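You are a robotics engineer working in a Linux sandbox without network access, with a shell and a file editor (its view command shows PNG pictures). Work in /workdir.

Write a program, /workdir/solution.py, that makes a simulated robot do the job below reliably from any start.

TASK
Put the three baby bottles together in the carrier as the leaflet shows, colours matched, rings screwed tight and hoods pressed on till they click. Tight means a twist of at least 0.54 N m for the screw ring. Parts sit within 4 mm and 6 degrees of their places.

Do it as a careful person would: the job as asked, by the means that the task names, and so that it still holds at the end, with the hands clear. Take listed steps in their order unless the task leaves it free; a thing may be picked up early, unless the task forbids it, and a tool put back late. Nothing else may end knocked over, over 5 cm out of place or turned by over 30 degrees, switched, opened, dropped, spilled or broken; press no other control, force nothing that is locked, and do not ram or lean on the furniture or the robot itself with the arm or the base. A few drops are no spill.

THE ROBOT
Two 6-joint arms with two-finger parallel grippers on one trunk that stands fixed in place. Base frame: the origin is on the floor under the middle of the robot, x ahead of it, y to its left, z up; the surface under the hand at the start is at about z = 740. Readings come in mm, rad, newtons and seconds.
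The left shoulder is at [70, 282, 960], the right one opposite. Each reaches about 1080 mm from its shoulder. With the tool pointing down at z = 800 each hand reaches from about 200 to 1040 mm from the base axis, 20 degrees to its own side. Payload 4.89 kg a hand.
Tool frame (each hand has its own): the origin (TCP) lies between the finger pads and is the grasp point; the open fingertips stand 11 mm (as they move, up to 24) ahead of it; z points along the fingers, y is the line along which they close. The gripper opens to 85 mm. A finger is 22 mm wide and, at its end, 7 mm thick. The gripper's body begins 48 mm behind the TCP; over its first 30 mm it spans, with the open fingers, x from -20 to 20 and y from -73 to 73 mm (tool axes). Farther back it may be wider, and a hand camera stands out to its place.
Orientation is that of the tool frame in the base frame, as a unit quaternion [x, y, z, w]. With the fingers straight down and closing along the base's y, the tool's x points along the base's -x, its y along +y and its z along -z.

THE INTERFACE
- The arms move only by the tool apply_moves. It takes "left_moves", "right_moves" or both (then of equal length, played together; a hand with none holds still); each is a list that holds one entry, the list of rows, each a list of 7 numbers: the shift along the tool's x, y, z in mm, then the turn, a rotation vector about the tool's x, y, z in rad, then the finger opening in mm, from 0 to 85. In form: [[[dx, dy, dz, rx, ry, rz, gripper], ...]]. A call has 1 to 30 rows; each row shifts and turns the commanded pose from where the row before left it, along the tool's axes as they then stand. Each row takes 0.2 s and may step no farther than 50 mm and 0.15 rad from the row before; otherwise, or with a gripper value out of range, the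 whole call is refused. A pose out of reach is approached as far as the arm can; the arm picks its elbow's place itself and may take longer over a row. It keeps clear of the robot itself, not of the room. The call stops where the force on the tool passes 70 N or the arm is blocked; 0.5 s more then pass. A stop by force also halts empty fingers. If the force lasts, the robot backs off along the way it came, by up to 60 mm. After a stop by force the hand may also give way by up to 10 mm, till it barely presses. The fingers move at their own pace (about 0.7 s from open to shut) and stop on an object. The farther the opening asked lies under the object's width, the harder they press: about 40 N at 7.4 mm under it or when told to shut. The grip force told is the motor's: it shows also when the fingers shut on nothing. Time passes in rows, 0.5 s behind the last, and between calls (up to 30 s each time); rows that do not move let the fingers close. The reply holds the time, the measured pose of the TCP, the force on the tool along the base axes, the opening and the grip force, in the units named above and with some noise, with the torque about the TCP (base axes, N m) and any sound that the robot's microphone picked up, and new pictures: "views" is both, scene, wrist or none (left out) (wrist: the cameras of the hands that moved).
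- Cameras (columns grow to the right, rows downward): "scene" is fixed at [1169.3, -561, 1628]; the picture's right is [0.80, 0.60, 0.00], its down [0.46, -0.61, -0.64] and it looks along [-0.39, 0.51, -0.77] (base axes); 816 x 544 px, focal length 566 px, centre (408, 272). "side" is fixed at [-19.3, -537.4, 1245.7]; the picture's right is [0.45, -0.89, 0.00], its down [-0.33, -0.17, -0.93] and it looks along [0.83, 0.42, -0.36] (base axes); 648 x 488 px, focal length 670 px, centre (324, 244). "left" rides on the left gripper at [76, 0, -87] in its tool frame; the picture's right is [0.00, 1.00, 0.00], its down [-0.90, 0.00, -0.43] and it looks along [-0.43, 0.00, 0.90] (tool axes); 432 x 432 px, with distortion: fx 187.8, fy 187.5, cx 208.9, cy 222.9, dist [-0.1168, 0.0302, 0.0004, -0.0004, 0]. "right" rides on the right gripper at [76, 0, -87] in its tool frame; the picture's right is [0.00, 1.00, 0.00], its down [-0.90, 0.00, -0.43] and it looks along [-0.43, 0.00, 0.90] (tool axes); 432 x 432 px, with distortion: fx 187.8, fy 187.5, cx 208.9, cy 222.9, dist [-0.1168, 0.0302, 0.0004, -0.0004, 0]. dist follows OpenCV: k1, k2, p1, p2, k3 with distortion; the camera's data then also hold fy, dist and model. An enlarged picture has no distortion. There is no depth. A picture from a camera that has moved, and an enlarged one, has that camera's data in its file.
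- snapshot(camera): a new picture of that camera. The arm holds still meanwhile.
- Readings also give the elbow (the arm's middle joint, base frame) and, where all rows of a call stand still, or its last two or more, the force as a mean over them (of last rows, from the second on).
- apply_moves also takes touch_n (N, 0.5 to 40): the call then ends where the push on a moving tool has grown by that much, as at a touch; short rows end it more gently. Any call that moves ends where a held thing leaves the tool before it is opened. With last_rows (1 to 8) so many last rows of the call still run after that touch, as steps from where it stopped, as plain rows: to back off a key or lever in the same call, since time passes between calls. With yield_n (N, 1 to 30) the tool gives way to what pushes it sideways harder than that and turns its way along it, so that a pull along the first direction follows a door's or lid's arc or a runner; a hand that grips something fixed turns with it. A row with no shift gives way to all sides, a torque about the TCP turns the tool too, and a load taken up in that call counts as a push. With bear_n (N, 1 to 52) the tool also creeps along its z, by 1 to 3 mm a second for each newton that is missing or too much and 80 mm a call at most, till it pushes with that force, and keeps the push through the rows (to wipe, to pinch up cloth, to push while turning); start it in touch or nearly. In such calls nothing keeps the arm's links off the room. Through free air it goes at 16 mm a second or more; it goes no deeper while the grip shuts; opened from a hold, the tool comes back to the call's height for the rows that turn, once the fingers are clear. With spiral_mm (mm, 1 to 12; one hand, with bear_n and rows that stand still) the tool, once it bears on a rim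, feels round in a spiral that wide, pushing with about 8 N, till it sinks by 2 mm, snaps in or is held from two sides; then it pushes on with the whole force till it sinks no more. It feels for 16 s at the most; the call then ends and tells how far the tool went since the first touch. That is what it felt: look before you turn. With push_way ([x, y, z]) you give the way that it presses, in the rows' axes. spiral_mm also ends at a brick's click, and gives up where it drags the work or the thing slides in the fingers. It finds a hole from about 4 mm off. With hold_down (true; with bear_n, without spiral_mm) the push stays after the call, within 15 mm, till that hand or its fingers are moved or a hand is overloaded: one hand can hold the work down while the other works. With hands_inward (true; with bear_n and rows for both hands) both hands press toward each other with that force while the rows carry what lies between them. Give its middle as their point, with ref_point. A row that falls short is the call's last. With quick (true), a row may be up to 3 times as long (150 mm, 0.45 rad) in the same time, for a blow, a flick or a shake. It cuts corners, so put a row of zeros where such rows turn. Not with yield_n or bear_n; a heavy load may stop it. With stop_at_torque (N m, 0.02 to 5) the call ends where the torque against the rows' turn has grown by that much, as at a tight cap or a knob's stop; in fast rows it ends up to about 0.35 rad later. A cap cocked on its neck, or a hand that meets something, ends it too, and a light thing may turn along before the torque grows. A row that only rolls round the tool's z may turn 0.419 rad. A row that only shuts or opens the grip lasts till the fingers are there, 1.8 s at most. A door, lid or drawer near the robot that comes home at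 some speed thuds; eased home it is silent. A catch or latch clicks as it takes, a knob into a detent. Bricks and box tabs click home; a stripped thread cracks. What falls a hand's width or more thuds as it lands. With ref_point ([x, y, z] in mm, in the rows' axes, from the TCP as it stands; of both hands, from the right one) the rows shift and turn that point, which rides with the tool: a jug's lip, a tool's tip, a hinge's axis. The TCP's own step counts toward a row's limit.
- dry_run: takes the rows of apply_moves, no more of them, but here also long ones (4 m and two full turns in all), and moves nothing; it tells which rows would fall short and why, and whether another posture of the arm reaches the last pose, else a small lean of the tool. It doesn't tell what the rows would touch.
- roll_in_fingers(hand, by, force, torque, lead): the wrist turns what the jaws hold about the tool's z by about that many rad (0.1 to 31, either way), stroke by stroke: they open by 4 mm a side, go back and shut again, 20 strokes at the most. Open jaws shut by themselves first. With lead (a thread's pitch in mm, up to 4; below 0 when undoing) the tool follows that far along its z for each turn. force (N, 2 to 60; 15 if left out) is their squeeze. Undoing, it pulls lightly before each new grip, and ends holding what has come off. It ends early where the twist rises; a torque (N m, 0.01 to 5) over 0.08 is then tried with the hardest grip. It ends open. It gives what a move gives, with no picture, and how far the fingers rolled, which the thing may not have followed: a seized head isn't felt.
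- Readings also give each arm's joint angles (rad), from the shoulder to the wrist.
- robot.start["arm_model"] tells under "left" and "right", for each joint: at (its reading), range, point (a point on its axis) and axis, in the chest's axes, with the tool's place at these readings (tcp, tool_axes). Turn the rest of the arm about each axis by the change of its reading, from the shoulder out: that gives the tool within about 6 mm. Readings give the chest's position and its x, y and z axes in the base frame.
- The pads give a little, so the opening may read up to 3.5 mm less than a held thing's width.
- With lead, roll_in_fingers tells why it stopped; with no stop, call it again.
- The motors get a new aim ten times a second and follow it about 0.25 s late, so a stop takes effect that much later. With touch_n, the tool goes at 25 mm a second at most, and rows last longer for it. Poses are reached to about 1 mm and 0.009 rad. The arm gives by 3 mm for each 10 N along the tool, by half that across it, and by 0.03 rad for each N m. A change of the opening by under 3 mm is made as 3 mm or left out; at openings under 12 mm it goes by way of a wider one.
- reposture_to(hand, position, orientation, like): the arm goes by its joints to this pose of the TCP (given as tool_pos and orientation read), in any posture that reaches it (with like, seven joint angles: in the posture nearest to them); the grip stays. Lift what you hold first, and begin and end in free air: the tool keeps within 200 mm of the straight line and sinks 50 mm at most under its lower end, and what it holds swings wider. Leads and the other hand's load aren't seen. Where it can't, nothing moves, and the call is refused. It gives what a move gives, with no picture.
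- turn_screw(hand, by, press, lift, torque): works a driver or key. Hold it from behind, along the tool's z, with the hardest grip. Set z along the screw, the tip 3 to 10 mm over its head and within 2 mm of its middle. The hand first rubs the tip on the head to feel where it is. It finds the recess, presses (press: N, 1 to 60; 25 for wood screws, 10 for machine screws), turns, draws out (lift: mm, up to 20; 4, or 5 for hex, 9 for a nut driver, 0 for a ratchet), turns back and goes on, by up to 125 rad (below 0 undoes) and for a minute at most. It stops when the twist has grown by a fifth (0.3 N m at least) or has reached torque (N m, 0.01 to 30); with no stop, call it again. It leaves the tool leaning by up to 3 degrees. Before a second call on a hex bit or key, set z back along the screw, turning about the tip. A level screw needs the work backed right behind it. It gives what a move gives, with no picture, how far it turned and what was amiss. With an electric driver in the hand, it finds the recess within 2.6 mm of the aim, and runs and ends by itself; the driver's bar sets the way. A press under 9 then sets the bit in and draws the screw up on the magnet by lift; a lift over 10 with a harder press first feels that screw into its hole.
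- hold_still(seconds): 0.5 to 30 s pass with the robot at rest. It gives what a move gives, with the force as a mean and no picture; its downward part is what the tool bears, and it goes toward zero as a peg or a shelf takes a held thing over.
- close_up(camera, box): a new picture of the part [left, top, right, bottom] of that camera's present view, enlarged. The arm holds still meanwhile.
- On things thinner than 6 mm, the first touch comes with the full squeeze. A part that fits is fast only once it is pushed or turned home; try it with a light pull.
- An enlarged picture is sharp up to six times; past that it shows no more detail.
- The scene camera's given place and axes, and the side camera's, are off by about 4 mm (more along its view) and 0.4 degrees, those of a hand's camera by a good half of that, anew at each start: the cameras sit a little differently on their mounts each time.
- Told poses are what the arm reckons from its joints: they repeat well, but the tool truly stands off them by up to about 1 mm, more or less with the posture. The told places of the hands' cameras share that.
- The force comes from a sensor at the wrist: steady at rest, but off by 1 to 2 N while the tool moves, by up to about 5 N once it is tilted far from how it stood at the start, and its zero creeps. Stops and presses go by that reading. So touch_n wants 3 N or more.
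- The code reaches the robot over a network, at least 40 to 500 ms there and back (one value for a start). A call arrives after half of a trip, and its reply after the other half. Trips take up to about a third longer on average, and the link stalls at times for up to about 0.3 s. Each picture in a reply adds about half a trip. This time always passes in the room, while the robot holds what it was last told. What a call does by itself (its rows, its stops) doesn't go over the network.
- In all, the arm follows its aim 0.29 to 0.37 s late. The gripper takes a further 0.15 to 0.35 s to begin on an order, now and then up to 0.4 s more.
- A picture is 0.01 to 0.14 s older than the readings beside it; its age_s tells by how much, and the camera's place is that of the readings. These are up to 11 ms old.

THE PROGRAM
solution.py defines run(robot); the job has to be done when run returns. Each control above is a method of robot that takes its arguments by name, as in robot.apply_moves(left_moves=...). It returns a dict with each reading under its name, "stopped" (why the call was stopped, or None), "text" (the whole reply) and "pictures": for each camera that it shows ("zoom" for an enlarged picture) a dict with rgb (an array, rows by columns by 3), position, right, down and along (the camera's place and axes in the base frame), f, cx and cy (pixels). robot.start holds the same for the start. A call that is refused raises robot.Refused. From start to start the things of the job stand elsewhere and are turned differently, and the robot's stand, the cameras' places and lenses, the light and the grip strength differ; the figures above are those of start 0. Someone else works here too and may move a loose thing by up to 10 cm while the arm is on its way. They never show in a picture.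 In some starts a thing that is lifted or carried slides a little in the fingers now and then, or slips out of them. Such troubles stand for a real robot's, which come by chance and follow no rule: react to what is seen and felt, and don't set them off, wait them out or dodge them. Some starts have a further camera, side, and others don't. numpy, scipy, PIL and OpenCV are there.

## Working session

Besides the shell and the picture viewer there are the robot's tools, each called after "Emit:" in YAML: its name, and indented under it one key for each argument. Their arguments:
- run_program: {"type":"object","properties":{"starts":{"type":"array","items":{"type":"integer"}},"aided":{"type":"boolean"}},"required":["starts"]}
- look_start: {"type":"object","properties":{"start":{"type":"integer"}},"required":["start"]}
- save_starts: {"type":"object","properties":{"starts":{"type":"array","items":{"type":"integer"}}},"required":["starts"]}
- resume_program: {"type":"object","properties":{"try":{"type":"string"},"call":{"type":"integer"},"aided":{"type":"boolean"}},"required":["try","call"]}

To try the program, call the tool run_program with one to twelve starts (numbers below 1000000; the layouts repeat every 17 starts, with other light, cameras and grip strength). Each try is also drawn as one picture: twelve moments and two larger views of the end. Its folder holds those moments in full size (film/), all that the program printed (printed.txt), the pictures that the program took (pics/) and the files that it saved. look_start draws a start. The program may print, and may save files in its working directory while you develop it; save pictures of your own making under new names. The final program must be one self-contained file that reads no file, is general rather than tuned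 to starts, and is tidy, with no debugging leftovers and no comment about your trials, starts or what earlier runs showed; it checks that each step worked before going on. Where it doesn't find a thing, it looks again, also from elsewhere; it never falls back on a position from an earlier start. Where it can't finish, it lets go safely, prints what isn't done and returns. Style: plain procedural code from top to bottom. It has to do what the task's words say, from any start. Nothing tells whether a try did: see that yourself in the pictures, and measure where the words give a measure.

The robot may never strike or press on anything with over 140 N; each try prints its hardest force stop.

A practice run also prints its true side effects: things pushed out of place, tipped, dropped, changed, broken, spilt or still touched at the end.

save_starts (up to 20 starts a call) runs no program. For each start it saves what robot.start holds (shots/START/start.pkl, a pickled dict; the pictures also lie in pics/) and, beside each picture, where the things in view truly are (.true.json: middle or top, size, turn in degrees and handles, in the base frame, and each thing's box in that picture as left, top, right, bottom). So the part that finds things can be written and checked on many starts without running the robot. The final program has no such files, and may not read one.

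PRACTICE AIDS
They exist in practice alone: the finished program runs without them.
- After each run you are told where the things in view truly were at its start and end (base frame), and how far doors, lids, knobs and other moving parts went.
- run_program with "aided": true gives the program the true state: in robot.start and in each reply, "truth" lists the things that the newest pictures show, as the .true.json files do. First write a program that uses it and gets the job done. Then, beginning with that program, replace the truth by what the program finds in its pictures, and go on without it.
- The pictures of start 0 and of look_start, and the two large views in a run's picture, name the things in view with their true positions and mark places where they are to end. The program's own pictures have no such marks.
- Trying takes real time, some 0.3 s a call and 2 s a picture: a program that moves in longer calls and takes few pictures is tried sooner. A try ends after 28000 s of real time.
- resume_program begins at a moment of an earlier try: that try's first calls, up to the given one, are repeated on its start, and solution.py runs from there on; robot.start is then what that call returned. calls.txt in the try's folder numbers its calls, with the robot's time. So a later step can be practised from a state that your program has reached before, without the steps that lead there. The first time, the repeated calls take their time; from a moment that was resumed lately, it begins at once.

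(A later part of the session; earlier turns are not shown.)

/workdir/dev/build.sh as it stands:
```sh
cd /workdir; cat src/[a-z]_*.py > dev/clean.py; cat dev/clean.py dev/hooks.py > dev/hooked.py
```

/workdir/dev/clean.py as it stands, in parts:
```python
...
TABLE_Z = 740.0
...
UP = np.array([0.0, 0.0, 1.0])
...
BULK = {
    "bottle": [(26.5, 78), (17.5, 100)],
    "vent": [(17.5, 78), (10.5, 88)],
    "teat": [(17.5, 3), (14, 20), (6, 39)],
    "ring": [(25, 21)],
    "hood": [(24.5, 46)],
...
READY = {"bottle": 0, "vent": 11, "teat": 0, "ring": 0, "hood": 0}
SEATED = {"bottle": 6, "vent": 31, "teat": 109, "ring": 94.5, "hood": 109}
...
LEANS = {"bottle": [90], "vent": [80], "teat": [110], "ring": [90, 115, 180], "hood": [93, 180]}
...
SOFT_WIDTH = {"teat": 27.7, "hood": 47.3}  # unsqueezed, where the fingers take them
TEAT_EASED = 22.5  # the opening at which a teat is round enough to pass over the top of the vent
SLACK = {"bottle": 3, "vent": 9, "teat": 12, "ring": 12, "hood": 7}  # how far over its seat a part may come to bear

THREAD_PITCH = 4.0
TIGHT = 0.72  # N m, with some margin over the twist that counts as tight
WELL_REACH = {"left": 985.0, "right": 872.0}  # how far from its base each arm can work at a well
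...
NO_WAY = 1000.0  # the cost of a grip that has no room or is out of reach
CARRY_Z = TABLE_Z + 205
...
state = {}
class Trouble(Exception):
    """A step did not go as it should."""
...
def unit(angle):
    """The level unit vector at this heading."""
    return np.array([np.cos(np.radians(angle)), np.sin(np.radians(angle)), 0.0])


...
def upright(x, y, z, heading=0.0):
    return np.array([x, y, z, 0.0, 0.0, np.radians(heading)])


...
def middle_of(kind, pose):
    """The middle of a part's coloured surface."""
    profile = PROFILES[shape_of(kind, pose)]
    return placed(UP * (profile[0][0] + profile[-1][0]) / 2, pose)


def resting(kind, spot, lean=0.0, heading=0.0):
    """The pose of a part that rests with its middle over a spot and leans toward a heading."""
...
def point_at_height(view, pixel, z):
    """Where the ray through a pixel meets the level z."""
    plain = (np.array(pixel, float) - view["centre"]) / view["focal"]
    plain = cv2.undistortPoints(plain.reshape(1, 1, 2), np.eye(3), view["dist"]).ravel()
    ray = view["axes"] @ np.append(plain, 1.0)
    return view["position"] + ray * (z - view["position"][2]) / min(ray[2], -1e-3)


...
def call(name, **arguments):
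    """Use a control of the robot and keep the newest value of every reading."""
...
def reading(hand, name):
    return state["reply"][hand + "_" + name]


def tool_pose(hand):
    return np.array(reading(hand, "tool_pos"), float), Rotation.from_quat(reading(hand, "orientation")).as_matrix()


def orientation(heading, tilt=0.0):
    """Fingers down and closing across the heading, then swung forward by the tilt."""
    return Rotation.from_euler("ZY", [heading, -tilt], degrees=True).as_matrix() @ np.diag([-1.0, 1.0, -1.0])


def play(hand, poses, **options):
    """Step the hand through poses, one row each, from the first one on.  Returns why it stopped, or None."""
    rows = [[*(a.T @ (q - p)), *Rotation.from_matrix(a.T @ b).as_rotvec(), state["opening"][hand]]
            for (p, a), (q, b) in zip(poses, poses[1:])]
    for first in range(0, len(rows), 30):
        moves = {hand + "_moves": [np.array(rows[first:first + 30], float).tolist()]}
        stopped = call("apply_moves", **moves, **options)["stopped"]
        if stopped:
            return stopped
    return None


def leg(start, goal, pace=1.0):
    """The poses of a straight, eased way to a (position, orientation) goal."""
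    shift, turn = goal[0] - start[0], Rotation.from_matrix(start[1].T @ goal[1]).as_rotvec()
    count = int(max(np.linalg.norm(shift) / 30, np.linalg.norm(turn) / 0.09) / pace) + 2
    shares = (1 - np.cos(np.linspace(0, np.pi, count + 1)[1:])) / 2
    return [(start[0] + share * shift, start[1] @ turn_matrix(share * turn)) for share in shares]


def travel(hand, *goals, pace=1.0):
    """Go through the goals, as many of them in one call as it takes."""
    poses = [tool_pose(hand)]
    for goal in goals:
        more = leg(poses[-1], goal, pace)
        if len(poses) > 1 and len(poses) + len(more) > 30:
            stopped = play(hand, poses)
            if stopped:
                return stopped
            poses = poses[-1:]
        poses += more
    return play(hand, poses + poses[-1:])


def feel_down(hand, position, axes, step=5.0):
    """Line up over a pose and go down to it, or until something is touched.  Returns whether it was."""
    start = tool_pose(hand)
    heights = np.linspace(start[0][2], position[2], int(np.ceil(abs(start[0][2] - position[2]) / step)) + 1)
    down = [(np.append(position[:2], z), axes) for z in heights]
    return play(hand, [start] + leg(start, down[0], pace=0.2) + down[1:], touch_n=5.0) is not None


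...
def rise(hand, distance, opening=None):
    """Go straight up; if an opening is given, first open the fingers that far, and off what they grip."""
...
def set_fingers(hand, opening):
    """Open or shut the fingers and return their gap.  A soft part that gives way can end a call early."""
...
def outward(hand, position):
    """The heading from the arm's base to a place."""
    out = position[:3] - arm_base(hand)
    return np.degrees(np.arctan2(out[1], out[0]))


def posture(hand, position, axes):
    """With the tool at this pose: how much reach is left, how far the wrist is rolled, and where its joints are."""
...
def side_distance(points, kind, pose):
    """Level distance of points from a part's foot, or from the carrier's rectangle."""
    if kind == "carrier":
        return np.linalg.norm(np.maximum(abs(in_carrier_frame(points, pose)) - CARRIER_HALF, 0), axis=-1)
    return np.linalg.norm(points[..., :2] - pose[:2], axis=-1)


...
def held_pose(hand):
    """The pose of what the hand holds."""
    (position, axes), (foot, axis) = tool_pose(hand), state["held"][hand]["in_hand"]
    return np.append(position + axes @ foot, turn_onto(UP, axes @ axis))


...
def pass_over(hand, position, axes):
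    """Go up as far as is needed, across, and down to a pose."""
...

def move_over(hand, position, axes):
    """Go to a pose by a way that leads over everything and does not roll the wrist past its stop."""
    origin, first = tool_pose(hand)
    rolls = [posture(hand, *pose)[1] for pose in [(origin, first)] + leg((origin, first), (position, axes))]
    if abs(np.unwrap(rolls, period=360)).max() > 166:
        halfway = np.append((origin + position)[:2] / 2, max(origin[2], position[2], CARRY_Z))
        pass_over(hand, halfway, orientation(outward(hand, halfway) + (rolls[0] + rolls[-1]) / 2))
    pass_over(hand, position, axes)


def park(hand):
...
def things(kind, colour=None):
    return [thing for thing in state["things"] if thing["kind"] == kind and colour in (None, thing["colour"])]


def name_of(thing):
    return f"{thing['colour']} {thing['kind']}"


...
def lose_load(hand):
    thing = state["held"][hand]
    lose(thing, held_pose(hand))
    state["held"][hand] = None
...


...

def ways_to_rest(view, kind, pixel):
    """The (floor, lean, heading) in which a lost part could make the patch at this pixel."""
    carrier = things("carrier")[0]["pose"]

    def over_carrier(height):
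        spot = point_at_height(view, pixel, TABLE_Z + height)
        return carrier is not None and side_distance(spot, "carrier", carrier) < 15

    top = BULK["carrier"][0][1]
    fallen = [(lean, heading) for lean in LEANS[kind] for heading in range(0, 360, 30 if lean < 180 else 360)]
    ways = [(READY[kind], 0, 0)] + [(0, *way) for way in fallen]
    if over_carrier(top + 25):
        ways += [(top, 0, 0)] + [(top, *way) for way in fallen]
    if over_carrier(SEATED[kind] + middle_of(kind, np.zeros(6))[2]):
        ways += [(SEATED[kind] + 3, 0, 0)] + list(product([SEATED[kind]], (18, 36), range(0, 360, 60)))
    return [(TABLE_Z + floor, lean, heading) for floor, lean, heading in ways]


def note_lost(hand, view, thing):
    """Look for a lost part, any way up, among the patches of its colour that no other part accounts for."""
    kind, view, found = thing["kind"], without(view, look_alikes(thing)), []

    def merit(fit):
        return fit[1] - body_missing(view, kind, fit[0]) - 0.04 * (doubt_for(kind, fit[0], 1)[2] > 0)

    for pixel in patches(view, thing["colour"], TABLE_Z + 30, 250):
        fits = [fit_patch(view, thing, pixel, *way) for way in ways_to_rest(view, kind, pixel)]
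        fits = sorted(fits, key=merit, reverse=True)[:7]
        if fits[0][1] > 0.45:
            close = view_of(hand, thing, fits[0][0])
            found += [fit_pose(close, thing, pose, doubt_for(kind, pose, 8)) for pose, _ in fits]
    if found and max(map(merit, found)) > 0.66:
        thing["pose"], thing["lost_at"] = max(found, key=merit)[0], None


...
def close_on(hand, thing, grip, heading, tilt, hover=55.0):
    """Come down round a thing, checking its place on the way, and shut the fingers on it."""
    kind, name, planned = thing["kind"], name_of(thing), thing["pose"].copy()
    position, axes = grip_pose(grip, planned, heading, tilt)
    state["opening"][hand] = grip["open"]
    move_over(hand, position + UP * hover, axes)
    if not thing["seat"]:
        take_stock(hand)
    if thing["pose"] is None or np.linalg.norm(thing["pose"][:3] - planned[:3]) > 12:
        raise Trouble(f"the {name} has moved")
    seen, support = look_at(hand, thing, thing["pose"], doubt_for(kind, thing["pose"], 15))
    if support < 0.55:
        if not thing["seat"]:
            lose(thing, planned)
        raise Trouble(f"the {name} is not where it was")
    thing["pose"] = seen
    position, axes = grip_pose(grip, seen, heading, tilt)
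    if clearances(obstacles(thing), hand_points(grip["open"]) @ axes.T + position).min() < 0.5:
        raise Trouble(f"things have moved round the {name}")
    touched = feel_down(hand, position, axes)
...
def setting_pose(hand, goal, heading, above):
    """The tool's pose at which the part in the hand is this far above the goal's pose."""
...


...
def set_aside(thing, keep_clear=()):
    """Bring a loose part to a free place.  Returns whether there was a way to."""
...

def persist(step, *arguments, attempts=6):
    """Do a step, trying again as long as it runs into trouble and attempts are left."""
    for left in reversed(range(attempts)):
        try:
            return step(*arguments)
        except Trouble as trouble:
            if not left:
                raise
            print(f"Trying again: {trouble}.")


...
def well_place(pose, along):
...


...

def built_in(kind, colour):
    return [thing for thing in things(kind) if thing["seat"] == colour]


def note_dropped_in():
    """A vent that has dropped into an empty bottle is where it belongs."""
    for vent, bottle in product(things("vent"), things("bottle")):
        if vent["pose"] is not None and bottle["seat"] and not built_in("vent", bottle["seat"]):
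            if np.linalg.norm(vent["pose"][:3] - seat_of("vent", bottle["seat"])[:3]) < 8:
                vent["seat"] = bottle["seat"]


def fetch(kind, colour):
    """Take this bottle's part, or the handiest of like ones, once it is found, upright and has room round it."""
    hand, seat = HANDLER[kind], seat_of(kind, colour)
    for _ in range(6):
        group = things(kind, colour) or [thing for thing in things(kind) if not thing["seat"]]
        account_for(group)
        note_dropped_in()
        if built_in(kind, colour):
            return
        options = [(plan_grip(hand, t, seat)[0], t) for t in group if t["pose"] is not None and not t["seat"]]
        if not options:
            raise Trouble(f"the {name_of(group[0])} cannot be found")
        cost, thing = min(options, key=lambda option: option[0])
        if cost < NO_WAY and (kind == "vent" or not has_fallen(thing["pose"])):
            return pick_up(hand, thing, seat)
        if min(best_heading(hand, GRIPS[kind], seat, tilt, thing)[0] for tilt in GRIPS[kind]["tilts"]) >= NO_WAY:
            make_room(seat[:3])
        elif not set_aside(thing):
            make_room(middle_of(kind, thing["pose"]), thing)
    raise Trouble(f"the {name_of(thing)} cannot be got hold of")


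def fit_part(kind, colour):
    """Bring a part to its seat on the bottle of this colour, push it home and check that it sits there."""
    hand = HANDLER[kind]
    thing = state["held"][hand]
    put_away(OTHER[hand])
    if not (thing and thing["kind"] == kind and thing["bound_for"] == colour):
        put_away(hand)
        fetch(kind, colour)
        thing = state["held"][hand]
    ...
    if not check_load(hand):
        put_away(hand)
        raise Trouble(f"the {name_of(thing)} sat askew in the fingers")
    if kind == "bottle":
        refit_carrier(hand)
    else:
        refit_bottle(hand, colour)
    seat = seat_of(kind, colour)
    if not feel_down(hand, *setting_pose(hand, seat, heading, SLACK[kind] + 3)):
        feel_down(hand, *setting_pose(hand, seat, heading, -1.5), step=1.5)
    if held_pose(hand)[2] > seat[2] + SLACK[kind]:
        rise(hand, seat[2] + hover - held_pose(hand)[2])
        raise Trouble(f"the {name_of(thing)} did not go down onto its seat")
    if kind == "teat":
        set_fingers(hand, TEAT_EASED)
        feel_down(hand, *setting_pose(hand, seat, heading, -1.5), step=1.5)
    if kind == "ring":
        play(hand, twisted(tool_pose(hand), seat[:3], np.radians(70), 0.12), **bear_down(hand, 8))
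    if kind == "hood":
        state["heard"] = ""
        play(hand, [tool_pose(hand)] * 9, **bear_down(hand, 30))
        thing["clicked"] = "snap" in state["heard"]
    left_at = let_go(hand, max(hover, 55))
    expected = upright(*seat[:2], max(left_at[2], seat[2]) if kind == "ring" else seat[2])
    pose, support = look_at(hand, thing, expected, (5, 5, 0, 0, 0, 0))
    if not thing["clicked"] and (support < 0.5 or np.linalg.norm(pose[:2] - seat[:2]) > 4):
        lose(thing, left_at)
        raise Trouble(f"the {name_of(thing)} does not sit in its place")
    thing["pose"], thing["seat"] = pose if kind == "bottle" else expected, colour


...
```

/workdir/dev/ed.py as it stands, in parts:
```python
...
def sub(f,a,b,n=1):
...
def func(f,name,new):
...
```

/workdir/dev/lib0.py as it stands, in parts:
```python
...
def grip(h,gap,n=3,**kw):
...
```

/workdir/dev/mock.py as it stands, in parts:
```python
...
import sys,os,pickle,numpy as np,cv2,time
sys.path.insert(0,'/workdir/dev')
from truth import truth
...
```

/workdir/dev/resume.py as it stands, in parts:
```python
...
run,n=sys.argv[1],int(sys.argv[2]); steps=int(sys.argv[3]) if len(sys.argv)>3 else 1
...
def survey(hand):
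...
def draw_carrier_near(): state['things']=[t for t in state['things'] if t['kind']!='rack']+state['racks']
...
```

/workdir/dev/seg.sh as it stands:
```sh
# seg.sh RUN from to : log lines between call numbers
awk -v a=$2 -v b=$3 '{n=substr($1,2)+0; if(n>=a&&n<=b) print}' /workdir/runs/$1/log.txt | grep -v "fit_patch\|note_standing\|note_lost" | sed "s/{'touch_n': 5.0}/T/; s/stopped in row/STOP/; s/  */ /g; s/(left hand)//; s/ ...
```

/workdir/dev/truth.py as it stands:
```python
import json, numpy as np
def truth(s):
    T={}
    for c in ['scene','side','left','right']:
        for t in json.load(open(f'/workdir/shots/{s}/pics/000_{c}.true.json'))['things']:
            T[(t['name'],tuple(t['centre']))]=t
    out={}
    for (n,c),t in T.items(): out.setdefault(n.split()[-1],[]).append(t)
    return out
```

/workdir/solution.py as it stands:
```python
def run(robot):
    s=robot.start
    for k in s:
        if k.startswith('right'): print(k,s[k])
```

```bash
cd /workdir && cp -r src dev/src_v4 && python3 - <<'EOF'
import sys; sys.path.insert(0,'/workdir/dev')
from ed import *
sub(A,'''TEAT_EASED = 22.5  # the opening at which a teat is round enough to pass over the top of the vent
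''','')
sub(A,'''SLACK = {"bottle": 3, "vent": 9, "teat": 12, "ring": 12, "hood": 7}  # how far over its seat a part may come to bear
''','''SLACK = {"bottle": 3, "vent": 9, "teat": 12, "ring": 12, "hood": 7}  # how far over its seat a part may come to bear
GUIDES = {"vent": ["bottle"], "teat": ["vent"], "ring": ["bottle", "teat"], "hood": ["bottle"]}  # what it must pass
NUDGES = [(0, 0), (1.8, 0), (-1.8, 0), (0, 1.8), (0, -1.8), (3.4, 0), (-3.4, 0)]  # ahead and aside, to clear a rim
''')
func(C,'play','''def play(hand, poses, **options):
    """Step the hand through poses, one row each, from the first one on.  Returns whether it was stopped."""
    rows = [[*(a.T @ (q - p)), *Rotation.from_matrix(a.T @ b).as_rotvec(), state["opening"][hand]]
            for (p, a), (q, b) in zip(poses, poses[1:])]
    for first in range(0, len(rows), 30):
        moves = {hand + "_moves": [np.array(rows[first:first + 30], float).tolist()]}
        reply = call("apply_moves", **moves, **options)
        if reply["stopped"] or "out of reach" in reply["text"]:
            return True
    return False
''')
func(C,'travel','''def travel(hand, *goals, pace=1.0):
    """Go through the goals, as many of them in one call as it takes.  Returns whether the hand was stopped."""
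    poses = [tool_pose(hand)]
    for goal in goals:
        more = leg(poses[-1], goal, pace)
        if len(poses) > 1 and len(poses) + len(more) > 30:
            if play(hand, poses):
                return True
            poses = poses[-1:]
        poses += more
    return play(hand, poses + poses[-1:])
''')
sub(C,'touch_n=5.0) is not None','touch_n=5.0)')
func(D,'move_over','''def move_over(hand, position, axes):
    """Go to a pose by a way that leads over everything, stays in reach and does not roll the wrist past its stop."""
    origin, first = tool_pose(hand)
    way = [(origin, first)] + leg((origin, first), (position, axes))
    spares, rolls, _ = zip(*[posture(hand, *pose) for pose in way])
    if min(spares) < min(5, spares[0], spares[-1]) or abs(np.unwrap(rolls, period=360)).max() > 166:
        halfway = np.append((origin + position)[:2] / 2, max(origin[2], position[2], CARRY_Z))
        pass_over(hand, halfway, orientation(outward(hand, halfway) + (rolls[0] + rolls[-1]) / 2))
    pass_over(hand, position, axes)
''')
func(D,'ways_to_rest','''def ways_to_rest(view, kind, pixel):
    """The (floor, lean, heading) in which a lost part could make the patch at this pixel."""
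    carrier, top = things("carrier")[0]["pose"], BULK["carrier"][0][1]

    def off_carrier(floor, lean):
        spot = point_at_height(view, pixel, middle_of(kind, resting(kind, UP * (TABLE_Z + floor), lean))[2])
        return np.inf if carrier is None else side_distance(spot, "carrier", carrier)

    on_table = [(READY[kind], 0)] + [(0, lean) for lean in LEANS[kind]]
    on_carrier = [(top, lean) for lean in [0] + LEANS[kind]]
    on_carrier += [(SEATED[kind] + 3, 0), (SEATED[kind], 18), (SEATED[kind], 36)]
    ways = [way for way in on_table if off_carrier(*way) > 0] + [way for way in on_carrier if off_carrier(*way) < 15]
    return [(TABLE_Z + floor, lean, heading) for floor, lean in ways
            for heading in range(0, 360, 360 if lean % 180 == 0 else 30 if lean > 45 else 60)]
''')
sub(D,'''        if fits[0][1] > 0.45:
''','''        if fits and fits[0][1] > 0.45:
''')
sub(E,'''    state["opening"][hand] = grip["open"]
    move_over(hand, position + UP * hover, axes)
    if not thing["seat"]:
''','''    state["opening"][hand] = grip["open"]
    try:
        move_over(hand, position + UP * hover, axes)
    except Trouble:
        thing["failed"].append(axes)
        raise
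    if not thing["seat"]:
''')
sub(E,'attempts=6','attempts=9')
func(E,'seat_of','''def built_in(kind, colour):
    return [thing for thing in things(kind) if thing["seat"] == colour]


def seat_of(kind, colour):
    """Where the foot of this part of the bottle belongs: centred on the parts that guide it, which have some play."""
    if kind == "bottle":
        return upright(*well_place(things("carrier")[0]["pose"], state["wells"][colour]))
    centres = [thing["pose"][:2] for guide in GUIDES[kind] for thing in built_in(guide, colour)]
    return upright(*np.mean(centres, axis=0), TABLE_Z + SEATED[kind])
''')
s=open(E).read()
dup='''def built_in(kind, colour):
    return [thing for thing in things(kind) if thing["seat"] == colour]


'''
i=s.rindex(dup); assert s.count(dup)==2
open(E,'w').write(s[:i]+s[i+len(dup):])
sub(E,'''        cost, thing = min(options, key=lambda option: option[0])
        if cost < NO_WAY and (kind == "vent"''','''        options.sort(key=lambda option: option[0])
        cost, thing = options[0]
        if cost < NO_WAY and (kind == "vent"''')
sub(E,'''        elif not set_aside(thing):
''','''        elif not any(set_aside(part) for _, part in options):
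''')
sub(E,'''def fit_part(kind, colour):''','''def lower_onto(hand, seat, heading):
    """Feel the part in the hand down onto its seat.  Where it catches on a rim, lift it and try a little to a side.

    Returns whether it went down.
    """
    slack = SLACK[state["held"][hand]["kind"]]
    for ahead, aside in NUDGES:
        aim = seat + upright(*(ahead * unit(heading) + aside * unit(heading + 90)))
        if not feel_down(hand, *setting_pose(hand, aim, heading, slack + 3)):
            feel_down(hand, *setting_pose(hand, aim, heading, -1.5), step=1.5)
        if reading(hand, "grasp_force") < 1.0:
            lose_load(hand)
        if held_pose(hand)[2] < seat[2] + slack:
            return True
        rise(hand, 5)
    return False


def fit_part(kind, colour):''')
sub(E,'''    if not feel_down(hand, *setting_pose(hand, seat, heading, SLACK[kind] + 3)):
        feel_down(hand, *setting_pose(hand, seat, heading, -1.5), step=1.5)
    if held_pose(hand)[2] > seat[2] + SLACK[kind]:
        rise(hand, seat[2] + hover - held_pose(hand)[2])
        raise Trouble(f"the {name_of(thing)} did not go down onto its seat")
    if kind == "teat":
        set_fingers(hand, TEAT_EASED)
        feel_down(hand, *setting_pose(hand, seat, heading, -1.5), step=1.5)
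''','''    if not lower_onto(hand, seat, heading):
        thing["bound_for"] = None
        raise Trouble(f"the {name_of(thing)} did not go down onto its seat")
''')
sub(E,'''thing["pose"], thing["seat"] = pose if kind == "bottle" else expected, colour''','''thing["pose"], thing["seat"] = pose, colour''')
EOF
sh dev/build.sh; grep -n "stopped\|travel(\|play(" dev/clean.py | cut -c1-150; cat dev/ed.py; OMP_NUM_THREADS=1 python3 dev/mock.py 0
```

```text
477:def play(hand, poses, **options):
478:    """Step the hand through poses, one row each, from the first one on.  Returns whether it was stopped."""
484:        if reply["stopped"] or "out of reach" in reply["text"]:
497:def travel(hand, *goals, pace=1.0):
498:    """Go through the goals, as many of them in one call as it takes.  Returns whether the hand was stopped."""
503:            if play(hand, poses):
507:    return play(hand, poses + poses[-1:])
515:    return play(hand, [start] + leg(start, down[0], pace=0.2) + down[1:], touch_n=5.0)
529:    play(hand, [start] * (3 if opening else 1) + leg(start, (start[0] + UP * distance, start[1])))
545:        if not play(hand, [tool_pose(hand)] * 3):
702:    stopped = travel(hand, *goals, (position, axes), pace=0.8 if state["held"][hand] else 1.0)
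703:    if stopped and state["held"][hand] and reading(hand, "grasp_force") < 1.0:
705:    if stopped:
706:        raise Trouble(f"the {hand} hand was stopped on its way")
1287:        if not travel("right", wall_grip(carrier["pose"], 41), wall_grip(goal, 41), pace=0.35):
1387:        play(hand, twisted(tool_pose(hand), seat[:3], np.radians(70), 0.12), **bear_down(hand, 8))
1390:        play(hand, [tool_pose(hand)] * 9, **bear_down(hand, 30))
1411:                play("right", poses + poses[-1:] * 2)
1414:                snug = play("right", twisted(tool_pose("right"), centre, stroke, 0.1), stop_at_torque=0.25)
1422:        play("right", [start] * 2 + leg(start, grip_pose(grip, ring["pose"], heading + 48, 0)))
1472:        play("right", [tool_pose("right")] * 11, **bear_down("right", 50))
import re
def sub(f,a,b,n=1):
    f='/workdir/'+f; s=open(f).read(); assert a in s,(f,a); open(f,'w').write(s.replace(a,b) if n==0 else s.replace(a,b,n))
def func(f,name,new):
    f='/workdir/'+f; s=open(f).read(); i=s.index('def '+name+'('); m=re.search(r'\n\n\n(?=\S)',s[i:]); j=i+m.start() if m else len(s.rstrip('\n'))
    new=new.strip('\n'); open(f,'w').write(s[:i]+new+s[j:] if new else s[:i]+s[j+3:])
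A,B,C,D,E='src/a_head.py','src/b_see.py','src/c_move.py','src/d_plan.py','src/e_job.py'
All three bottles are put together.
0  seated 15 t 729 calls 410 real 44 carrier [-30. -10.] bumps []
```

```bash
cd /workdir && python3 dev/resume.py 022_start204 170 1 && sh dev/seg.sh 022_start204 160 170 150 | tail -14
```

```text
[161 251] fit close_on yellow-bottle sup 1.00 [775.8 109.1 740. ] d [0. 0.4 0.] err [0.8 0.1 0. ] tilt 0
[162 256] l 13 T [773.5 109.7 848.4] F [ 0. -0.1 -0.4] Tz 0.03 gap 48.4 0.1 
[163 256] fit close_on yellow-bottle sup 1.00 [775.6 109.2 740. ] d [-0.2 0.2 0.] err [0.6 0.2 0. ] tilt 0
[164 258] l 2 [773.5 109.7 848.6] F [ 0.2 -0.1 -0.1] Tz 0.03 gap 35.7 42.0 
[165 258] fit pick_up yellow-bottle sup 1.00 [775.8 110.1 740. ] d [0.1 1. 0.] err [0.8 1.1 0. ] tilt 1
[166 262] l 13 [808.7 -70.4 892.9] F [ 0.1 -0.1 -1.2] Tz 0.02 gap 35.7 41.6 
[167 262] fit check_load yellow-bottle sup 1.00 [810.8 -70.6 784.3] d [-0.2 -0.3 0.] err [ 0.8 0.2 -0.7] tilt 1
[167 262] fit check_load yellow-bottle sup 1.00 [810.8 -70.6 784.3] d [-0.2 -0.3 -0.] err [ 0.8 0.2 -0.7] tilt 1
[167 262] fit check_load yellow-bottle sup 1.00 [809.4 -70.6 784.6] d [-1.6 -0.4 0.3 -0.1 1. 0. ] err [ 0.3 0.3 -0.4] tilt 1
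[168 262] fit refit_carrier white-carrier sup 0.69 [811.1 -71.9 740. ] d [-0.1 -0.9 0. 0. 0. -0.1] err [ 0.1 -0.9 0. ] tilt 0
[169 265] l 9 T [809.3 -71.5 877.9] F [ 1.9 -0.2 0.7] Tz 0.02 gap 35.7 41.3 STOP 8 : touch
[170 266] l 2 [808.8 -71.4 894.5] F [ 0.2 -0.2 -0.9] Tz 0.0 gap 35.7 40.9 
[170 266] !!! TROUBLE the yellow bottle did not go down onto its seat
[170 266] > fit_part bottle yellow
```

Emit:
resume_program:
  try: "022_start204"
  call: 169
  aided: true

```text
start 204: the program ran to its end; ended at 285 s after 12 calls; force stops 0; side effects: none; picture: runs/027_start204/film.png
truly, at the start (base frame, mm): bottle carrier middle [850.0, -61.0, 757.0], turned -110.0 degrees; vented bottle middle [796.0, 217.0, 790.0], turned -83.0 degrees; vent tube middle [971.0, 286.0, 795.0], turned -62.0 degrees; latex teat middle [748.0, 320.0, 759.0], turned -62.0 degrees; vented bottle middle [839.0, 140.0, 790.0], turned -94.0 degrees; vent tube middle [1001.0, 229.0, 795.0], turned -62.0 degrees; latex teat middle [711.0, 238.0, 759.0], turned -105.0 degrees; vented bottle middle [875.0, 277.0, 790.0], turned -95.0 degrees; vent tube middle [1031.0, 171.0, 795.0], turned -62.0 degrees; latex teat middle [669.0, 98.0, 759.0], turned -78.0 degrees; screw ring middle [783.0, -469.0, 750.0], turned -55.0 degrees; bottle hood middle [801.0, -290.0, 763.0], turned -79.0 degrees; screw ring middle [721.0, -264.0, 750.0], turned -82.0 degrees; bottle hood middle [903.0, -376.0, 763.0], turned -84.0 degrees; screw ring middle [747.0, -376.0, 750.0], turned -87.0 degrees; bottle hood middle [883.0, -272.0, 763.0], turned -64.0 degrees
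truly, at the end (base frame, mm): bottle carrier middle [811.0, -71.0, 757.0], turned -90.0 degrees; vented bottle middle [796.0, 217.0, 790.0], turned -83.0 degrees; vent tube middle [979.0, 292.0, 795.0], turned -68.0 degrees; latex teat middle [748.0, 320.0, 759.0], turned -62.0 degrees; vented bottle middle [810.0, -72.0, 796.0], turned -123.0 degrees; vent tube middle [1004.0, 231.0, 795.0], turned -66.0 degrees; latex teat middle [711.0, 238.0, 759.0], turned -105.0 degrees; vented bottle middle [810.0, -161.0, 796.0], turned 43.0 degrees; vent tube middle [1031.0, 173.0, 795.0], turned -66.0 degrees; latex teat middle [669.0, 98.0, 759.0], turned -78.0 degrees; screw ring middle [783.0, -469.0, 750.0], turned -55.0 degrees; bottle hood middle [801.0, -290.0, 763.0], turned -79.0 degrees; screw ring middle [721.0, -264.0, 750.0], turned -82.0 degrees; bottle hood middle [903.0, -376.0, 763.0], turned -84.0 degrees; screw ring middle [747.0, -376.0, 750.0], turned -87.0 degrees; bottle hood middle [883.0, -272.0, 763.0], turned -64.0 degrees
All three bottles are put together.
```

```bash
cd /workdir && cut -c1-170 runs/027_start204/log.txt | grep -v "fit check_load" | head -24
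```

```text
[3 266] > fit_part bottle yellow
[4 269]    l 3  [808.9 -71.5 894.8] F [ 0.7 -0.2 -1.1] Tz 0.01 gap 35.7 41.7 
[6 269]     fit refit_carrier white-carrier sup 0.70 [811.2 -71.6 740. ] d [ 0.1  0.3  0.   0.   0.  -0. ] err [ 0.2 -0.6  0. ] tilt 0
[7 272]    l 9 {'touch_n': 5.0} [809.5 -70.6 877.6] F [0.9 0.2 1.5] Tz 0.02 gap 35.7 41.5 stopped in row 8 (left hand): touch
[8 273]    l 2  [808.9 -71.1 882.8] F [ 0.6  0.1 -0.5] Tz 0.01 gap 35.7 41.4 
[9 275]    l 7 {'touch_n': 5.0} [810.7 -71.6 860.5] F [ 0.2  0.2 -0.2] Tz 0.01 gap 35.7 41.4 
[10 278]    l 7 {'touch_n': 5.0} [809.8 -71.9 854.7] F [-0.6  0.1  2.9] Tz 0.05 gap 35.7 41.4 
[11 280]    l 5  [810.1 -72.  907.7] F [-0.1 -0.1 -0.3] Tz 0.02 gap 48.4 0.1 
[12 280]     fit fit_part yellow-bottle sup 1.00 [810.5 -72.2 746. ] d [-0.6 -0.6  0.   0.   0.   0. ] err [ 0.5 -0.2  0. ] tilt 0
[13 285]    l 17  [659.5 320.6 999.9] F [ 0.9 -0.2  0.3] Tz 0.01 gap 48.4 0.0 
[13 285] END cpu 0.282966383 {'left': array([-0.7,  3.2, -3.2, -0.1, -0.1,  0. ]), 'right': array([ 0.1, -1.1, -5.1, -0. ,  0.1,  0. ])}
```

```bash
cd /workdir && sh dev/seg.sh 022_start204 436 446 130 | grep -v "fit check_load" | head -16; python3 dev/resume.py 022_start204 442 1; grep -n "^44[0-2] " runs/022_start204/calls.txt
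```

```text
[436 824] fit pick_up blue-ring sup 1.00 [ 683.3 -514.8 740. ] d [0.1 0.8 0.] err [ 0.3 1.2 -0.5] tilt 0
[437 831] r 26 [ 808.7 -162.2 926.2] F [-0.9 -0.4 -0.2] Tz -0.02 gap 47.3 43.8 
[439 831] fit refit_bottle blue-bottle sup 1.00 [ 810.5 -161. 746. ] d [-0.2 0.3 0.] err [ 0.5 -0. 0. ] tilt 0
[440 835] r 13 T [ 810.6 -160.8 876.7] F [-0.5 0.4 2.3] Tz 0.0 gap 47.3 44.1 
[441 837] r 14 T [ 809.9 -161.4 876.4] F [-0.7 0.3 2.2] Tz -0.01 gap 47.3 43.9 STOP 5 : touch
[442 838] r 3 [ 809.9 -161.4 925.8] F [-0.5 -0.1 -0.1] Tz -0.02 gap 47.3 43.8 
[442 838] !!! TROUBLE the blue ring did not go down onto its seat
[442 838] > tighten pink
[442 838] > put_down right [ 732. -364. 740.]
[443 843] r 19 [ 732.5 -364.8 795.6] F [-0.5 -0.5 0.2] Tz -0.01 gap 47.3 43.9 
[445 848] r 16 T [ 731.9 -364. 765.9] F [-0.9 -0.5 1.4] Tz 0.0 gap 47.3 43.3 STOP 16 : touch
[446 850] r 5 [ 731.6 -363.8 820.3] F [-1.1 -0.2 0. ] Tz -0.03 gap 62.3 0.1 
440:440 836.7 s apply_moves
441:441 838.1 s apply_moves
442:442 843.0 s apply_moves
```

```bash
cd /workdir && cat > dev/only.py <<'EOF'
"""only.py RUN n 'python statements': go on from a dump with just these statements."""
import sys,subprocess
open('/tmp/extra.py','w').write('''
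def do_job():
    survey('left'); draw_carrier_near()
    try:
'''+''.join('        '+l+'\n' for l in sys.argv[3].split(';'))+'''    except Trouble as e: return [str(e)]
    return []
''')
subprocess.run(['python3','/workdir/dev/resume.py',sys.argv[1],sys.argv[2],'99','/tmp/extra.py'],check=True)
EOF
python3 dev/only.py 022_start204 442 "persist(fit_part,'ring','blue')" && tail -8 solution.py
```

```text
    if _left[0]>0: _hood(colour)

def do_job():
    survey('left'); draw_carrier_near()
    try:
        persist(fit_part,'ring','blue')
    except Trouble as e: return [str(e)]
    return []
```

Emit:
resume_program:
  try: "022_start204"
  call: 441
  aided: true

```text
start 204: the program ran to its end; ended at 924 s after 44 calls; force stops 0; side effects: none; picture: runs/028_start204/film.png
truly, at the start (base frame, mm): bottle carrier middle [850.0, -61.0, 757.0], turned -110.0 degrees; vented bottle middle [796.0, 217.0, 790.0], turned -83.0 degrees; vent tube middle [971.0, 286.0, 795.0], turned -62.0 degrees; latex teat middle [748.0, 320.0, 759.0], turned -62.0 degrees; vented bottle middle [839.0, 140.0, 790.0], turned -94.0 degrees; vent tube middle [1001.0, 229.0, 795.0], turned -62.0 degrees; latex teat middle [711.0, 238.0, 759.0], turned -105.0 degrees; vented bottle middle [875.0, 277.0, 790.0], turned -95.0 degrees; vent tube middle [1031.0, 171.0, 795.0], turned -62.0 degrees; latex teat middle [669.0, 98.0, 759.0], turned -78.0 degrees; screw ring middle [783.0, -469.0, 750.0], turned -55.0 degrees; bottle hood middle [801.0, -290.0, 763.0], turned -79.0 degrees; screw ring middle [721.0, -264.0, 750.0], turned -82.0 degrees; bottle hood middle [903.0, -376.0, 763.0], turned -84.0 degrees; screw ring middle [747.0, -376.0, 750.0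], turned -87.0 degrees; bottle hood middle [883.0, -272.0, 763.0], turned -64.0 degrees
truly, at the end (base frame, mm): bottle carrier middle [811.0, -71.0, 757.0], turned -90.0 degrees; vented bottle middle [811.0, 19.0, 796.0], turned -112.0 degrees; vent tube middle [811.0, -162.0, 815.0], turned -134.0 degrees; latex teat middle [811.0, -162.0, 868.0], turned -33.0 degrees; vented bottle middle [848.0, 136.0, 790.0], turned -104.0 degrees; vent tube middle [812.0, 19.0, 815.0], turned -70.0 degrees; latex teat middle [810.0, 239.0, 750.0], turned 95.0 degrees; vented bottle middle [811.0, -162.0, 796.0], turned -8.0 degrees; vent tube middle [1031.0, 173.0, 795.0], turned -66.0 degrees; latex teat middle [812.0, 19.0, 868.0], turned 74.0 degrees; screw ring middle [811.0, 19.0, 851.0], turned -85.0 degrees; bottle hood middle [801.0, -290.0, 763.0], turned -79.0 degrees; screw ring middle [721.0, -264.0, 750.0], turned -82.0 degrees; bottle hood middle [903.0, -376.0, 763.0], turned -84.0 degrees; screw ring middle [811.0, -162.0, 851.0], turned 127.0 degrees; bottle hood middle [883.0, -272.0, 763.0], turned -64.0 degrees
Trying again: the blue ring does not sit in its place.
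All three bottles are put together.
```

```bash
cd /workdir && cut -c1-190 runs/028_start204/log.txt | grep -v "fit check_load\|fit_patch\|note_standing" | head -60
```

```text
[3 838] > fit_part ring blue
[4 840]    r 3  [ 810.3 -161.9  925.9] F [-0.7 -0.2  0.4] Tz -0.04 gap 47.3 43.5 
[6 840]     fit refit_bottle blue-bottle sup 1.00 [ 810.5 -160.9  746. ] d [-0.   0.1  0.   0.   0.   0. ] err [0.5 0.1 0. ] tilt 0
[7 845]    r 13 {'touch_n': 5.0} [ 810.5 -161.6  876.8] F [-0.7  0.1  2.8] Tz 0.0 gap 47.3 43.4 
[8 846]    r 14 {'touch_n': 5.0} [ 810.1 -161.3  875.7] F [-0.9 -0.1  0.3] Tz -0.03 gap 47.3 43.8 stopped in row 6 (right hand): touch
[9 848]    r 2  [ 810.  -161.4  880.7] F [-1.5  0.2  0.1] Tz -0.02 gap 47.3 43.9 
[10 850]    r 4 {'touch_n': 5.0} [ 812.6 -161.1  875.8] F [-0.6  0.4  0.7] Tz -0.02 gap 47.3 43.6 
[11 852]    r 14 {'touch_n': 5.0} [ 812.6 -160.8  871.6] F [-0.6 -0.5  1.3] Tz -0.01 gap 47.3 43.7 stopped in row 9 (right hand): touch
[12 855]    r 11 {'bear_n': 8} [ 810.7 -162.5  871.1] F [-1.9 -0.3  7.9] Tz 0.01 gap 47.3 43.3 
[13 858]    r 6  [ 810.9 -162.2  932.4] F [-0.7 -0.5 -0.2] Tz -0.02 gap 62.3 0.1 
[14 858]     fit fit_part blue-ring sup 0.40 [ 817.1 -160.8  845.3] d [6.6 0.  0.  0.  0.  0. ] err [-0.9  1.2  4.8] tilt 35
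[14 858] !!! TROUBLE the blue ring does not sit in its place
[14 858] > fit_part ring blue
[15 863]    r 22  [ 859.8 -130.7  965.1] F [-1.3 -0.3  0.4] Tz -0.03 gap 85.3 0.0 
[17 863]     fit note_lost blue-ring sup 0.84 [ 812.3 -162.2  841.7] d [ 1.2  1.3 -4.8  0.2 -1.3 -0.3] err [ 0.3  0.3 -0.8] tilt 35
[17 863]     fit note_lost blue-ring sup 0.73 [ 820.3 -160.7  841.7] d [ 0.7  1.  -5.1  1.1 -4.5  6.8] err [-2.7 -0.2 -0.3] tilt 35
[17 863]     fit note_lost blue-ring sup 0.84 [ 812.8 -162.1  840.9] d [-1.7  0.3  1.9  1.3  7.7 -0.7] err [ 0.4  0.4 -1.3] tilt 35
[17 863]     fit note_lost blue-ring sup 0.80 [ 817.1 -159.   839.9] d [ 0.4  0.9 -2.2  1.2  1.8  6.1] err [-0.8 -1.1 -1.4] tilt 35
[17 863]     fit note_lost blue-ring sup 0.80 [ 817.1 -159.   839.6] d [ 0.7  0.9 -2.8  2.7  0.2  5. ] err [-0.8 -0.9 -1.7] tilt 35
[17 863]     fit note_lost blue-ring sup 0.79 [ 818.4 -162.8  837.6] d [ 0.6  1.  -3.4  0.6 -2.8 -1.5] err [-1.1  1.8 -3.3] tilt 35
[17 863]     fit note_lost blue-ring sup 0.80 [ 818.2 -162.7  838.7] d [ 0.1  0.7 -2.7  4.7 -5.3 -5.8] err [-1.3  1.4 -2.2] tilt 35
[17 863] > set_aside blue-ring
[17 863] > pick_up right blue-ring [ 732. -364.  740.    0.    0.    0.]
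[17 863] > close_on right blue-ring  6 30
[18 870]    r 10  [ 823.1 -160.4  923.5] F [-0.8 -0.9  0.8] Tz -0.01 gap 62.3 0.1 
[20 870]     fit close_on blue-ring sup 0.81 [ 812.6 -162.   841.4] d [ 0.3  0.2 -0.3  0.1 -1.3 -1.1] err [ 0.4  0.4 -0.9] tilt 35
[21 875]    r 15 {'touch_n': 5.0} [ 822.9 -160.6  868. ] F [-0.6 -0.5  0.7] Tz 0.0 gap 62.3 0.0 
[22 875]     fit close_on blue-ring sup 0.80 [ 812.7 -162.3  841.5] d [ 0.1 -0.2  0.1  0.6  0.1  2. ] err [ 0.5  0.2 -0.8] tilt 35
[23 878]    r 2  [ 823.  -160.6  868.3] F [-0.4 -0.5  0.5] Tz -0.02 gap 48.4 44.1 
[24 878]     fit pick_up blue-ring sup 0.72 [ 812.8 -161.4  841.3] d [ 0.2  0.7 -0.1  0.3  0.2 -0.2] err [ 0.6  1.  -1. ] tilt 35
[24 878] > put_down right [ 732. -364.  740.    0.    0.    0.]
[25 884]    r 23  [ 725.7 -363.4  798.3] F [-0.6 -0.1  0.5] Tz 0.03 gap 48.4 44.1 
[27 888]    r 16 {'touch_n': 5.0} [ 725.5 -363.4  768.2] F [-0.7  0.2  1.4] Tz 0.0 gap 48.4 43.7 stopped in row 16 (right hand): touch
[28 890]    r 5  [ 725.6 -363.6  823. ] F [-0.7  0.   0.7] Tz 0.0 gap 62.3 0.0 
[29 890]     fit put_down blue-ring sup 1.00 [ 731.2 -364.   740. ] d [-0.8 -0.   0.   0.   0.   0. ] err [-0.8  1.   0.5] tilt 0
[29 890] > pick_up right blue-ring [ 810.5 -160.9  834.5    0.     0.     0. ]
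[29 890] > close_on right blue-ring  -7.2 0
[30 894]    r 8  [ 730.8 -364.   820.4] F [-0.9 -1.  -0.2] Tz -0.02 gap 62.1 0.1 
[32 894]     fit close_on blue-ring sup 1.00 [ 731.8 -364.1  740. ] d [ 0.7 -0.   0.   0.   0.   0. ] err [-0.2  0.9  0.5] tilt 0
[33 898]    r 13 {'touch_n': 5.0} [ 732.4 -363.8  765.6] F [-0.6 -0.5  0.2] Tz -0.01 gap 62.1 0.0 
[34 898]     fit close_on blue-ring sup 1.00 [ 731.9 -364.2  740. ] d [ 0.1 -0.2  0.   0.   0.   0. ] err [-0.1  0.8  0.5] tilt 0
[35 901]    r 2  [ 732.4 -363.7  765.7] F [-0.6 -1.   0.4] Tz -0.01 gap 48.1 43.2 
[36 901]     fit pick_up blue-ring sup 1.03 [ 732.  -363.5  740. ] d [0.2 0.6 0.  0.  0.  0. ] err [ 0.   0.5 -0.5] tilt 0
[37 906]    r 20  [ 809.7 -160.7  925.3] F [-1.2 -0.7 -0.2] Tz -0.01 gap 48.1 44.0 
[39 906]     fit refit_bottle blue-bottle sup 1.00 [ 810.4 -161.4  746. ] d [-0.1 -0.5  0.   0.   0.   0. ] err [0.4 0.6 0. ] tilt 0
[40 910]    r 13 {'touch_n': 5.0} [ 811.5 -161.4  875.2] F [-0.8 -0.6  0.3] Tz 0.0 gap 48.1 43.4 
[41 914]    r 13 {'touch_n': 5.0} [ 810.9 -161.5  866.4] F [-1.2 -1.   1.5] Tz -0.01 gap 48.1 44.1 stopped in row 11 (right hand): touch
[42 917]    r 11 {'bear_n': 8} [ 810.8 -162.5  865.7] F [-2.5 -0.9  7.3] Tz 0.05 gap 48.1 44.1 
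[43 919]    r 6  [ 809.7 -162.9  926.7] F [-0.5 -0.1  0.4] Tz -0.02 gap 62.1 0.1 
[44 919]     fit fit_part blue-ring sup 1.00 [ 811.1 -161.4  840. ] d [0.7 0.1 0.  0.  0.  0. ] err [ 0.1  0.6 -0.5] tilt 0
[45 924]    r 15  [ 669.4 -398.5  998.9] F [-0.9 -0.2  0.1] Tz -0.03 gap 62.1 0.1 
[45 924] END cpu 5.101094710000001 {'left': array([-0.7,  3.2, -3.2, -0.1, -0.1,  0. ]), 'right': array([ 0.1, -1.1, -5.1, -0. ,  0.1,  0. ])}
```

```bash
cd /workdir && grep "fit check_load" runs/028_start204/log.txt | cut -c1-170 | head -3; sh dev/seg.sh 022_start204 428 439 170 | grep -v "fit_patch\|note_stand"; sh dev/seg.sh 022_start207 355 376 150 | grep -v "fit_patch\|note_stand" | head -40
```

```text
[5 840]     fit check_load blue-ring sup 1.00 [ 810.4 -161.4  900.1] d [-0.   0.1  0.   0.   0.   0. ] err [-0.6  0.6 -0.4] tilt 0
[5 840]     fit check_load blue-ring sup 1.00 [ 810.4 -161.4  900. ] d [-0.   0.1 -0.1  0.   0.   0. ] err [-0.6  0.6 -0.5] tilt 0
[5 840]     fit check_load blue-ring sup 1.00 [ 811.  -161.3  899.4] d [ 0.6  0.2 -0.7  0.1 -0.1  0. ] err [-0.   0.7 -1.1] tilt 0
[428 813] r 5 [ 676.4 -514.1 822.6] F [0.1 0.2 0.2] Tz 0.0 gap 62.3 0.1 
[429 813] fit put_down blue-ring sup 1.00 [ 682.8 -515.6 740. ] d [-1.2 0.4 0.] err [-0.2 0.4 0.5] tilt 0
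[429 813] > pick_up right blue-ring [ 810.7 -161.4 834.5]
[429 813] > close_on right blue-ring -20.7 0
[430 817] r 8 [ 683.6 -515.6 820.4] F [-0.4 -0.9 0.4] Tz -0.03 gap 62.3 0.1 
[432 817] fit close_on blue-ring sup 1.00 [ 683.2 -515.7 740. ] d [ 0.4 -0. 0.] err [0.2 0.3 0.5] tilt 0
[433 821] r 13 T [ 682.9 -515.4 765.8] F [-0.6 0. 0.2] Tz -0.01 gap 62.3 0.1 
[434 821] fit close_on blue-ring sup 1.00 [ 682.9 -515.7 740. ] d [-0.3 -0. 0.] err [-0.1 0.3 0.5] tilt 0
[435 824] r 2 [ 682.9 -515.3 765.8] F [-0.7 0.2 0.3] Tz -0.01 gap 47.3 43.8 
[436 824] fit pick_up blue-ring sup 1.00 [ 683.3 -514.8 740. ] d [0.1 0.8 0.] err [ 0.3 1.2 -0.5] tilt 0
[437 831] r 26 [ 808.7 -162.2 926.2] F [-0.9 -0.4 -0.2] Tz -0.02 gap 47.3 43.8 
[438 831] fit check_load blue-ring sup 1.00 [ 809.1 -161.9 900.4] d [ 0. -0.2 0.] err [-0. 0.2 -0.1] tilt 0
[438 831] fit check_load blue-ring sup 1.00 [ 809.1 -161.9 900.3] d [ 0. -0.2 -0.1] err [-0. 0.2 -0.2] tilt 0
[438 831] fit check_load blue-ring sup 0.97 [ 809.6 -161.8 899.7] d [ 0.6 -0.2 -0.7 -0.1 -0.3 0. ] err [ 0.5 0.2 -0.8] tilt 0
[439 831] fit refit_bottle blue-bottle sup 1.00 [ 810.5 -161. 746. ] d [-0.2 0.3 0.] err [ 0.5 -0. 0. ] tilt 0
[356 644] fit close_on yellow-ring sup 1.00 [ 733.7 -226.4 740. ] d [-0.3 -0.6 0.] err [0.7 0.6 0.5] tilt 0
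[357 648] r 13 T [ 734.1 -226.5 765.5] F [-1.7 -0.3 0.9] Tz 0.0 gap 62.5 0.1 
[358 648] fit close_on yellow-ring sup 1.00 [ 733.6 -226.7 740. ] d [-0.1 -0.3 0.] err [0.6 0.3 0.5] tilt 0
[359 650] r 2 [ 734.1 -226.6 765.6] F [-1.6 -0.3 1. ] Tz 0.0 gap 48.5 37.2 
[360 650] fit pick_up yellow-ring sup 1.00 [ 733.6 -226.7 740. ] d [-0.1 -0.3 0.] err [ 0.6 0.3 -0.5] tilt 0
[361 655] r 18 [829. -86.7 925. ] F [-0.4 -0.5 -0.7] Tz -0.01 gap 48.5 36.9 
[362 655] fit check_load yellow-ring sup 0.97 [828.5 -86.8 899.4] d [-0.1 0.3 0.] err [ 0.5 0.2 -0.1] tilt 0
[362 655] fit check_load yellow-ring sup 0.97 [828.5 -86.8 899.3] d [-0.1 0.3 -0.1] err [ 0.5 0.2 -0.2] tilt 0
[362 655] fit check_load yellow-ring sup 0.97 [828.2 -86.8 899.7] d [-0.3 0.3 0.3 0.4 -0.7 0. ] err [0.1 0.1 0.2] tilt 0
[363 655] fit refit_bottle yellow-bottle sup 1.00 [827.9 -85.6 746. ] d [-0.7 1.4 0.] err [-0.1 0.4 0. ] tilt 0
[364 659] r 12 T [828.9 -85.2 876.6] F [-0.8 0. 3.5] Tz -0.01 gap 48.5 37.4 
[365 661] r 15 T [828.8 -85.5 876.4] F [-0.6 0.4 1.7] Tz 0.0 gap 48.5 37.0 STOP 6 : touch
[366 662] r 3 [828.2 -85.9 925.3] F [ 0. 0.4 -0.6] Tz -0.04 gap 48.5 37.2 
[366 662] !!! TROUBLE the yellow ring did not go down onto its seat
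[366 662] > fit_part ring yellow
[367 664] r 3 [828. -84.8 925.1] F [0.4 0.4 0.1] Tz -0.03 gap 48.5 37.1 
[368 664] fit check_load yellow-ring sup 0.95 [827.6 -85.3 899.5] d [ 0.1 -0.4 -0.] err [ 0.6 -0.3 -0. ] tilt 0
[368 664] fit check_load yellow-ring sup 0.95 [827.6 -85.3 899.5] d [ 0.1 -0.4 0.] err [ 0.6 -0.3 0. ] tilt 0
[368 664] fit check_load yellow-ring sup 0.95 [827.6 -85.3 899.6] d [ 0.1 -0.4 0.1 -0. -0.5 0. ] err [ 0.5 -0.3 0.1] tilt 0
[369 664] fit refit_bottle yellow-bottle sup 1.00 [828.1 -85.8 746. ] d [ 0.3 -0.2 0.] err [0.1 0.2 0. ] tilt 0
[370 667] r 12 T [829. -85.7 876.9] F [-0.3 -0.2 2.4] Tz 0.0 gap 48.5 37.3 
[371 669] r 15 T [828.7 -84.9 876.5] F [ 0.5 -0.2 1. ] Tz -0.01 gap 48.5 37.3 STOP 6 : touch
[372 670] r 3 [828.4 -85.1 925.5] F [ 0. 0.3 -0.3] Tz -0.01 gap 48.5 37.6 
[372 670] !!! TROUBLE the yellow ring did not go down onto its seat
[372 670] > fit_part ring yellow
[373 672] r 3 [828.4 -85. 925.3] F [ 0. 0.2 -0.5] Tz -0.01 gap 48.5 37.2 
[374 672] fit check_load yellow-ring sup 0.97 [828. -85.4 899.7] d [-0. 0.1 0.] err [0. 0.6 0.2] tilt 0
[374 672] fit check_load yellow-ring sup 0.95 [828. -85.4 900.1] d [-0. 0.1 0.4] err [0. 0.6 0.6] tilt 0
[374 672] fit check_load yellow-ring sup 0.95 [828.1 -85.3 900. ] d [ 0.1 0.1 0.3 0.2 -0.2 0. ] err [0.1 0.6 0.5] tilt 0
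[375 672] fit refit_bottle yellow-bottle sup 1.00 [828.2 -85.7 746. ] d [0.1 0.1 0.] err [0.2 0.3 0. ] tilt 0
[376 676] r 13 T [828.8 -85.9 875.1] F [ 0.2 -0.3 -0.1] Tz 0.0 gap 48.5 37.4 
```

```bash
cd /workdir && python3 - <<'EOF'
import sys; sys.path.insert(0,'/workdir/dev')
from ed import *
sub(A,'"teat": 12, "ring": 12, "hood": 7}','"teat": 12, "ring": 9, "hood": 7}')
EOF
sh dev/build.sh; cp dev/hooked.py solution.py; cat dev/drops.py
```

```text
"""One line for each drop: what fell where, how long until the step was done, and the troubles on the way."""
import sys,re
for f in sys.argv[1:]:
    L=[l.rstrip() for l in open(f+'/log.txt')]; print('==',f.split('/')[-1],[l for l in L if 'CRASH' in l][:1] or '')
    step=None; ev=[]
    def flush(t):
        if step and ev: print(' ',step[0],step[1],f'{t-step[2]}s:',' ; '.join(ev)[:520])
    for l in L:
        m=re.match(r'\[(\d+) (\d+)\] (.*)',l)
        if not m: continue
        n,t,x=int(m[1]),int(m[2]),m[3]
        if x.startswith(('> fit_part','> tighten','END','> draw_carrier')):
            if not step or x[2:]!=step[1]: flush(t); step=(n,x[2:],t); ev=[]
        elif x.startswith(('!!! DROP','!!! SLIP')): ev.append(x[4:8]+f'@{n}')
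        elif x.startswith('!!! NOW'): ev.append(','.join(f'({a},{b},{c})t{d}' for a,b,c,d in re.findall(r'\[(-?\d+)\.0, (-?\d+)\.0, (-?\d+)\.0\], (\d+)',x) if int(d)>2) or 'upright')
        elif x.startswith('!!! TROUBLE') and 'slipped' not in x:
            s=re.sub(r'the (pink |yellow |blue |latex |green )?','',x[12:]); ev.append('"' if any(e.startswith(s) for e in ev) else s+f'@{n}')
        elif x.startswith(('> set_aside','> make_room','> drag')): ev.append(x.split()[1][:9]+(' '+x.split()[2].split('-')[-1] if 'room' not in x else ''))
```

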